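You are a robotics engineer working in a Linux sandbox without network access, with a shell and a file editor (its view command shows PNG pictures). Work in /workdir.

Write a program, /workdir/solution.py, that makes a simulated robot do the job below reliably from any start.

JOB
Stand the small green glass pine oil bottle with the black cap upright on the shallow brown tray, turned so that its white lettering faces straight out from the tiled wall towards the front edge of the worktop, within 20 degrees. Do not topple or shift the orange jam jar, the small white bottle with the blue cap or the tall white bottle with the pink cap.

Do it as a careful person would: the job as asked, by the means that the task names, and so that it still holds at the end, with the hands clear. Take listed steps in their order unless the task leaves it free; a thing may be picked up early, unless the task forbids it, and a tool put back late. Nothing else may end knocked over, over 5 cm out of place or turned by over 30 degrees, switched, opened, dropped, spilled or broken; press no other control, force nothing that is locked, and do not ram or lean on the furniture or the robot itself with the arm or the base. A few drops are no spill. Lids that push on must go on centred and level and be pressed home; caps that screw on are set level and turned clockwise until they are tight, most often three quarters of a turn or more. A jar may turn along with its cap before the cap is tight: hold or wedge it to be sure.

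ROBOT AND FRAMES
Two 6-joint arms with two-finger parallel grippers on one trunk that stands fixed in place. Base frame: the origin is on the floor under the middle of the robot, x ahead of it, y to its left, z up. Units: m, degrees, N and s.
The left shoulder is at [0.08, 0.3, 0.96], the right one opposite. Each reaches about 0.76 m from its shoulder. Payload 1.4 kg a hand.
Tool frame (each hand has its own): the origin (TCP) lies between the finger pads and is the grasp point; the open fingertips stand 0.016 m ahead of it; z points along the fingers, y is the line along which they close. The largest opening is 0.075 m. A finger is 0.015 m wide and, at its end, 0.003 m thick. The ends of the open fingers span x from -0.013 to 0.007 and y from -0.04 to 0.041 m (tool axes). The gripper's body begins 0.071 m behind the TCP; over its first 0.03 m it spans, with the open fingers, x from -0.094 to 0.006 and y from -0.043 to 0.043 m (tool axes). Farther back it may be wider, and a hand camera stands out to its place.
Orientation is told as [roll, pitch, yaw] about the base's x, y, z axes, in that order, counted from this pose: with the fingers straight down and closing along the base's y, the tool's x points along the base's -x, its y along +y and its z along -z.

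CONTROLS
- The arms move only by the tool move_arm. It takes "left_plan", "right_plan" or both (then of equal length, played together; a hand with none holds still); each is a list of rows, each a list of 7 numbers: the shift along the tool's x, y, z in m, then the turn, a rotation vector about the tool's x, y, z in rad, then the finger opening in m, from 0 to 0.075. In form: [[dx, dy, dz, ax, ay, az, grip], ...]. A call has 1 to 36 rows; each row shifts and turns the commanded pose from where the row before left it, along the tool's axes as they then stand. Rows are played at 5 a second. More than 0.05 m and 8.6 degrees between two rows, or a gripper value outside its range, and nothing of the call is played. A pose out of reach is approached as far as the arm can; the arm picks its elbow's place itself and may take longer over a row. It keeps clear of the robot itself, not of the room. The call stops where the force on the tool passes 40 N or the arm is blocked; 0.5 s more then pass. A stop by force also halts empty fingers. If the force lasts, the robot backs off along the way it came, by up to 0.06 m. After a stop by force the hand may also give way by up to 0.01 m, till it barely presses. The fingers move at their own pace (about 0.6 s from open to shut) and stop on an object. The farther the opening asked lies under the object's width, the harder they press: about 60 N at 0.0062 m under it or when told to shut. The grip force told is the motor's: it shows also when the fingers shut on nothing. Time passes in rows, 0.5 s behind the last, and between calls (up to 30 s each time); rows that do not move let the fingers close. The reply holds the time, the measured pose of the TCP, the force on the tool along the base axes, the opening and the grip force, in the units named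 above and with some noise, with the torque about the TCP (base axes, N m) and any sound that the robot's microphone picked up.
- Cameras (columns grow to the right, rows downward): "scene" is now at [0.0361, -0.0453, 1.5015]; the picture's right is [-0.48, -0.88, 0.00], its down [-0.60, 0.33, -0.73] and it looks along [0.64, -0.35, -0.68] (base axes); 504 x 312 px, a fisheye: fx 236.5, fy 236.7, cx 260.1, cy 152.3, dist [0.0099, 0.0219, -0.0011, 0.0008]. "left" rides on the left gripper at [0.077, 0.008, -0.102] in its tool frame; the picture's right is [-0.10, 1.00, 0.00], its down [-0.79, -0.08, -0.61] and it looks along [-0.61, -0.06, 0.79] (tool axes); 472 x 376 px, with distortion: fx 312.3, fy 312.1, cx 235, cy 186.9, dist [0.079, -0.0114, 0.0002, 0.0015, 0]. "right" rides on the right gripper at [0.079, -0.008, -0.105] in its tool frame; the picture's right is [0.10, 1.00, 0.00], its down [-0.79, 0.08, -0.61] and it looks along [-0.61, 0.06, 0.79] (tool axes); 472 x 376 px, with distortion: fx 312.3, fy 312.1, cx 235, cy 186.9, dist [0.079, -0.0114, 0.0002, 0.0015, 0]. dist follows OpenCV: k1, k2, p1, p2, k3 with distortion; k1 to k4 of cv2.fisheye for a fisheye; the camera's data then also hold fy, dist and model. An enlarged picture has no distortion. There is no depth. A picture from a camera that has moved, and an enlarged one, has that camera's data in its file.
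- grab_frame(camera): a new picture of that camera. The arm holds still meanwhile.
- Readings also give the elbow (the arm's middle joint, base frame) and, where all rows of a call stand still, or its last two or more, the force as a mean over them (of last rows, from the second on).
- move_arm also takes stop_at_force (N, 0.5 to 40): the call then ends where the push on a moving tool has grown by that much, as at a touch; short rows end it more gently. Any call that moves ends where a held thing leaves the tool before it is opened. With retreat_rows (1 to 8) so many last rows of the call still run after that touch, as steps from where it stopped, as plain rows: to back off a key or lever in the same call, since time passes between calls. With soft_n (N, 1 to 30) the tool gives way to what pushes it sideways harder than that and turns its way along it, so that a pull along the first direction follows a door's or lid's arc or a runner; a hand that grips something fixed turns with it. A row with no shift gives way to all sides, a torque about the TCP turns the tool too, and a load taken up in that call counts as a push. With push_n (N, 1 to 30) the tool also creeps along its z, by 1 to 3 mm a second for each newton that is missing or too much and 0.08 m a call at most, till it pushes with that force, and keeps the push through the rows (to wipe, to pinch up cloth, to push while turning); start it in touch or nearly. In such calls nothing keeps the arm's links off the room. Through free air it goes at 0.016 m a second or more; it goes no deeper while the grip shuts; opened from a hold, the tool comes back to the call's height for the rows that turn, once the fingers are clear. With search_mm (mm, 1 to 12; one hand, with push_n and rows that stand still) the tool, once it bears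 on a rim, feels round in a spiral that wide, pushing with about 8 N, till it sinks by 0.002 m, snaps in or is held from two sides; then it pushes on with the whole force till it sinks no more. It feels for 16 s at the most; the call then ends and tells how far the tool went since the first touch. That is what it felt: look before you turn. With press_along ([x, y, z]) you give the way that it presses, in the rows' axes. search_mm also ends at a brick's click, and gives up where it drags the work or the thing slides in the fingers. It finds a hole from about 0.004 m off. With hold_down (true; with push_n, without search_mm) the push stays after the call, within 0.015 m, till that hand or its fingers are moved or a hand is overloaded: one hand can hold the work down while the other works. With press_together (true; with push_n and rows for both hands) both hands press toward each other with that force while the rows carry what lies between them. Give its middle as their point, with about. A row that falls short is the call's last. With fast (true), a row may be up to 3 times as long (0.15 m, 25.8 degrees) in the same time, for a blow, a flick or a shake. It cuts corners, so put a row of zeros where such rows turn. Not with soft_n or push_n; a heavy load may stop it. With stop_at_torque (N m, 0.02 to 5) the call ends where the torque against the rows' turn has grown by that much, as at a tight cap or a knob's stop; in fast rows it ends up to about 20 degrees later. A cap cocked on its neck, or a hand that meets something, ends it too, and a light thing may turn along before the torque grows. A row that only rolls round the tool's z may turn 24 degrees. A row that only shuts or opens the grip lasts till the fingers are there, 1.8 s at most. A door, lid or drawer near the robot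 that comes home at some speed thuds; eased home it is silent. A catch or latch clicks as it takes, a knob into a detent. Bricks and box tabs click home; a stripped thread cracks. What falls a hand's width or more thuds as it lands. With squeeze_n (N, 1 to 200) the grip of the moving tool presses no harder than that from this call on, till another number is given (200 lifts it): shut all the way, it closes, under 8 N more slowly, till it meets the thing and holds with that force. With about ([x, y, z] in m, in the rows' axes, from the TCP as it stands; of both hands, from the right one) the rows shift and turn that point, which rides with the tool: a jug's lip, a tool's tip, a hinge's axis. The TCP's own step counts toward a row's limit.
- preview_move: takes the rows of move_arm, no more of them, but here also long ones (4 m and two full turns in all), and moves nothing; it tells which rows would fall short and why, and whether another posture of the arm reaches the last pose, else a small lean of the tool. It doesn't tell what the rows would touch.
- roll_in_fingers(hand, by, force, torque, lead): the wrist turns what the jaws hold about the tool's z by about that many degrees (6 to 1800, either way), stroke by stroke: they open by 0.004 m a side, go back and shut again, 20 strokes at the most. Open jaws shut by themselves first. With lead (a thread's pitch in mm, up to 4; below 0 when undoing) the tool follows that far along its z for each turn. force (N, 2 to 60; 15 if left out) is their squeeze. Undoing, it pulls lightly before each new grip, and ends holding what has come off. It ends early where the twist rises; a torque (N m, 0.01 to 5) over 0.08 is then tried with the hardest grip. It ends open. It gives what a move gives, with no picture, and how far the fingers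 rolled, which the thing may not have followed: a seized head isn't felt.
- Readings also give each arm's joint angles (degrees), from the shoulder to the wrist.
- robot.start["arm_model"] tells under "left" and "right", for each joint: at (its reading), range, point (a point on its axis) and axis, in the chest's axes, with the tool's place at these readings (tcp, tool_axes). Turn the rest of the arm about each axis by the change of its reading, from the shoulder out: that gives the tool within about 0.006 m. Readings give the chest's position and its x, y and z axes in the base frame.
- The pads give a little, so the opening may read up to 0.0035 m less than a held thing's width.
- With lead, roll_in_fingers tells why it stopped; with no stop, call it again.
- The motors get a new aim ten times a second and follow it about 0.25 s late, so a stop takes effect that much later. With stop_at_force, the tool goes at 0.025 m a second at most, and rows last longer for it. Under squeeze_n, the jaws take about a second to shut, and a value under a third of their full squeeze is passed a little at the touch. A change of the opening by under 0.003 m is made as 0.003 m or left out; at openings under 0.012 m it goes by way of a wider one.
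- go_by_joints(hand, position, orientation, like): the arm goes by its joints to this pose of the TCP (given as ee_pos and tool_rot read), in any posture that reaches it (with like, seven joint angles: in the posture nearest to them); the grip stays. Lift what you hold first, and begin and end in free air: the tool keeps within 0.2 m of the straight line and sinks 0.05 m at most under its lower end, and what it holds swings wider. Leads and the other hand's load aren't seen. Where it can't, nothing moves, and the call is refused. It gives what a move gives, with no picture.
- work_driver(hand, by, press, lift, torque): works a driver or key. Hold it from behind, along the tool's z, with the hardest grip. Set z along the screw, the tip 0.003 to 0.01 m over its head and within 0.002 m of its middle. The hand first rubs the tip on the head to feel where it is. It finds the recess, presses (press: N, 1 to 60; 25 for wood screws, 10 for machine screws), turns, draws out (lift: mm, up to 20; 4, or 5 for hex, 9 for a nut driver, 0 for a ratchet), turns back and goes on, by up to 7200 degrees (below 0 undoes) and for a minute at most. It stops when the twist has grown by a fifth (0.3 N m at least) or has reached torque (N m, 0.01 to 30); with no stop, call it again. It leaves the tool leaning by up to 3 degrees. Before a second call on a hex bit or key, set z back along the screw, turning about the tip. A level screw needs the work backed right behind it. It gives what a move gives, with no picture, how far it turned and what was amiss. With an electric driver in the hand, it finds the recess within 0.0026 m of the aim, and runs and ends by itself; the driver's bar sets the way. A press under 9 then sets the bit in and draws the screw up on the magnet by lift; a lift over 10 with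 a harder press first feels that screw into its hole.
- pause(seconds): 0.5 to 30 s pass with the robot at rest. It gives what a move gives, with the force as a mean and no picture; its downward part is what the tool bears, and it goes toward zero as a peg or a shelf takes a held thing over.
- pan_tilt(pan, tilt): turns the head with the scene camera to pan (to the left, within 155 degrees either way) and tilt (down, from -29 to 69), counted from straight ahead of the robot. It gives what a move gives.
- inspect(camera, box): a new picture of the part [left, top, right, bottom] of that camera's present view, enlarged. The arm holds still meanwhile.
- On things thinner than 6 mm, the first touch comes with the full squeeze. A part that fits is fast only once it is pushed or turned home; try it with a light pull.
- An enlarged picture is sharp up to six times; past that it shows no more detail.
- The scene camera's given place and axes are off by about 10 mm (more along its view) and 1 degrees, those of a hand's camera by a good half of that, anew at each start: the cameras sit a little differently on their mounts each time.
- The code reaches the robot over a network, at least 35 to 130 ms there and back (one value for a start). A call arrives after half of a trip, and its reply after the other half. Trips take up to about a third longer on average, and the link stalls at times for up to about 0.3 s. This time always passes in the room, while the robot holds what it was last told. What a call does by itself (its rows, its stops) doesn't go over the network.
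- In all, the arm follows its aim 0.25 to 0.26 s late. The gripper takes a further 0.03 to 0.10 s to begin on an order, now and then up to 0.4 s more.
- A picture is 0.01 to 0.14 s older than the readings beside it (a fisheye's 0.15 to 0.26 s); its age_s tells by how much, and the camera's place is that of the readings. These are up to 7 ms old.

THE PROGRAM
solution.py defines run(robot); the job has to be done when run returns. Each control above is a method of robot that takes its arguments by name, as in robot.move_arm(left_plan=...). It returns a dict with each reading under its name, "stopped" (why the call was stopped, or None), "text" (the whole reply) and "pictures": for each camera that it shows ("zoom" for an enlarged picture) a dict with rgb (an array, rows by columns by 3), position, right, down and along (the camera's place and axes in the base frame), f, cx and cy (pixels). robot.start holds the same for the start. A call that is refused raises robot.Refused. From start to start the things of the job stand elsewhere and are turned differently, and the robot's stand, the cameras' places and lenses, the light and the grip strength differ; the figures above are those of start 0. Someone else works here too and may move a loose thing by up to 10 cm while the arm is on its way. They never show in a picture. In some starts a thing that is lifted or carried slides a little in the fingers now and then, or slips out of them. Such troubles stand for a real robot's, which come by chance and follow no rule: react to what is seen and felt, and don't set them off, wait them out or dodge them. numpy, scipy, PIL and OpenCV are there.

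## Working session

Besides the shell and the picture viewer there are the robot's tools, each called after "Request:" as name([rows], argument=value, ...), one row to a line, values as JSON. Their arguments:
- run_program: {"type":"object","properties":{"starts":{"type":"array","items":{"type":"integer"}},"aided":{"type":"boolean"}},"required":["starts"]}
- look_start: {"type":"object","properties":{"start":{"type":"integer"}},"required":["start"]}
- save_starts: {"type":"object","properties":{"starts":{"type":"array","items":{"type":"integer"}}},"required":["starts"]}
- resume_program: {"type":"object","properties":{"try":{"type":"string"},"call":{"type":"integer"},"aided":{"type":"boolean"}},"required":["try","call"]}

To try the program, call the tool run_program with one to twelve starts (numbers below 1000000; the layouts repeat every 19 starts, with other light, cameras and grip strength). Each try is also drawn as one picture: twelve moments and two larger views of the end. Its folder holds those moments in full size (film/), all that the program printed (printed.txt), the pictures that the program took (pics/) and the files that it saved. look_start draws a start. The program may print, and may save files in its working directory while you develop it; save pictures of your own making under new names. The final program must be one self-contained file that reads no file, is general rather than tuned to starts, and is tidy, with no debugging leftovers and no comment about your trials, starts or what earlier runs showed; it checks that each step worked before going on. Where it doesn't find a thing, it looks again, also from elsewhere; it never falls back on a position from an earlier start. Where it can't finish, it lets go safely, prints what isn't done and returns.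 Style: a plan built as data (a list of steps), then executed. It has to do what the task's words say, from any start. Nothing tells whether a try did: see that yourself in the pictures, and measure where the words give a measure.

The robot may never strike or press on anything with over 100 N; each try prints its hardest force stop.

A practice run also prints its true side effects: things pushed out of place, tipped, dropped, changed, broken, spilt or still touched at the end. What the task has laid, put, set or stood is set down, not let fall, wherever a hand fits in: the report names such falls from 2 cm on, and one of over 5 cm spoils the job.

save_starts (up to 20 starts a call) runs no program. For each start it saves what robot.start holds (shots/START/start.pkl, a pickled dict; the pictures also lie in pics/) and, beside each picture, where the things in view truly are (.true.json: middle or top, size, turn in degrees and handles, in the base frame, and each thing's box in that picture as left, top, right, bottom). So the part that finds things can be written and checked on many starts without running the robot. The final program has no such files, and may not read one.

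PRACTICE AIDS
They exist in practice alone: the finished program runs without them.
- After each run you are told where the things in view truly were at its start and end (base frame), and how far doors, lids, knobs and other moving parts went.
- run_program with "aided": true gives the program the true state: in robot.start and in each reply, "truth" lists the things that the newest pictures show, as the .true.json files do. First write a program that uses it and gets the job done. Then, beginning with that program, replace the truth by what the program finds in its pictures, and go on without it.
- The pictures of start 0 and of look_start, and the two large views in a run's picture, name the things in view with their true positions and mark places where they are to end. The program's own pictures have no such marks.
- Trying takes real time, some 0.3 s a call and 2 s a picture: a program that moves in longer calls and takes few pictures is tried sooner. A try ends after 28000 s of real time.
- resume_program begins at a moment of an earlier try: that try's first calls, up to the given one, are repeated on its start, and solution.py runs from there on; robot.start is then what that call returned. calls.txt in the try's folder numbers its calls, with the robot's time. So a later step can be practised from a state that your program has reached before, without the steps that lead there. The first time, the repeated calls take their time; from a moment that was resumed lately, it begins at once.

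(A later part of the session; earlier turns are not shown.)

View /workdir/my/final_039.png

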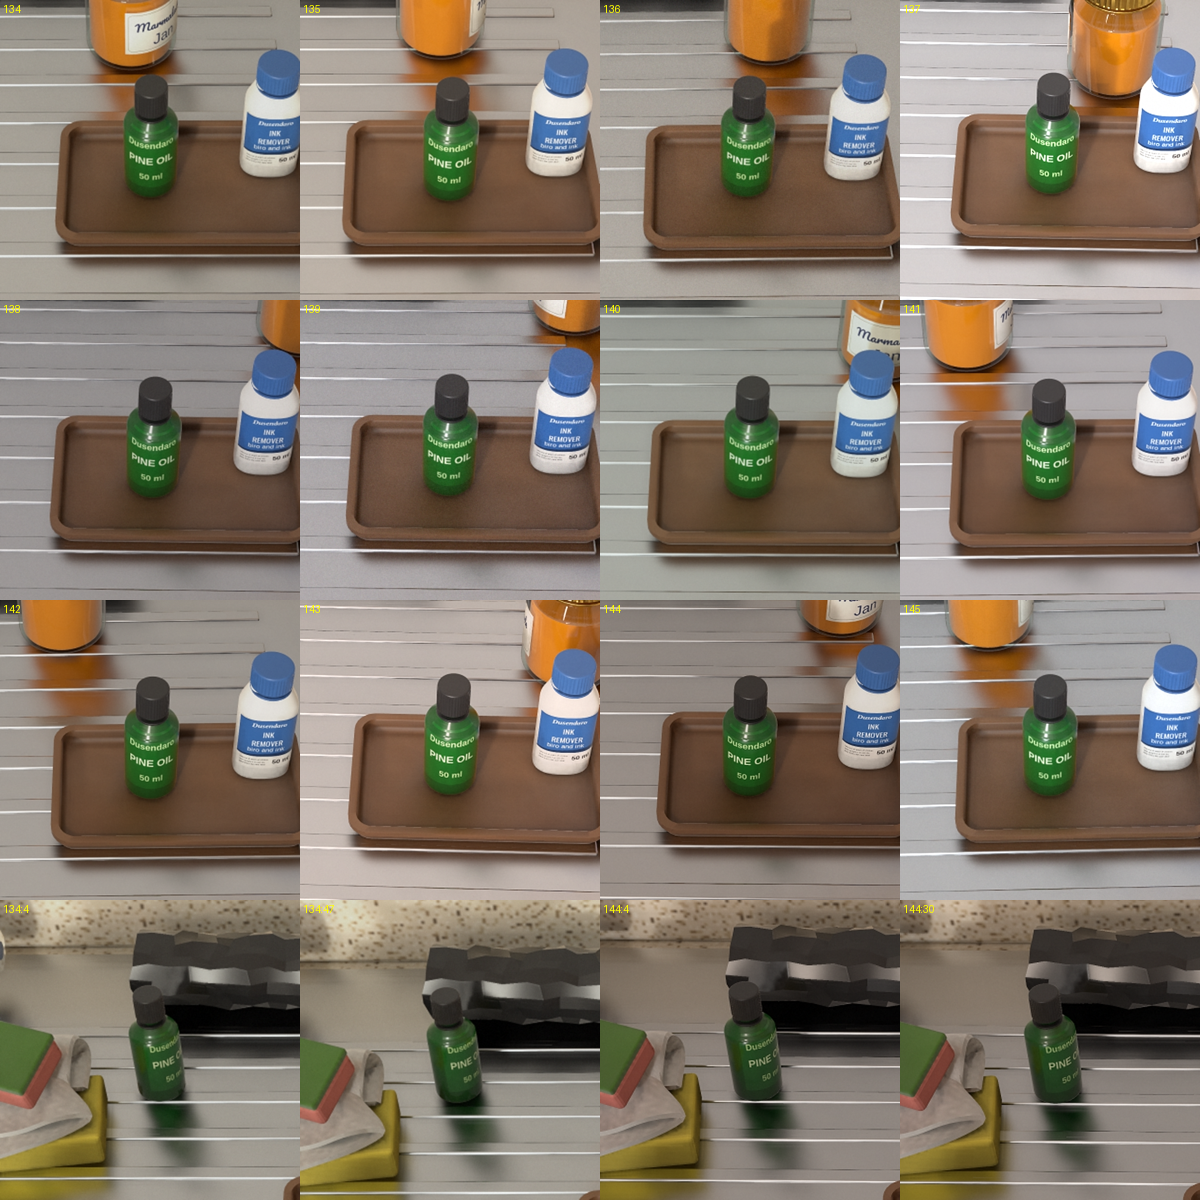

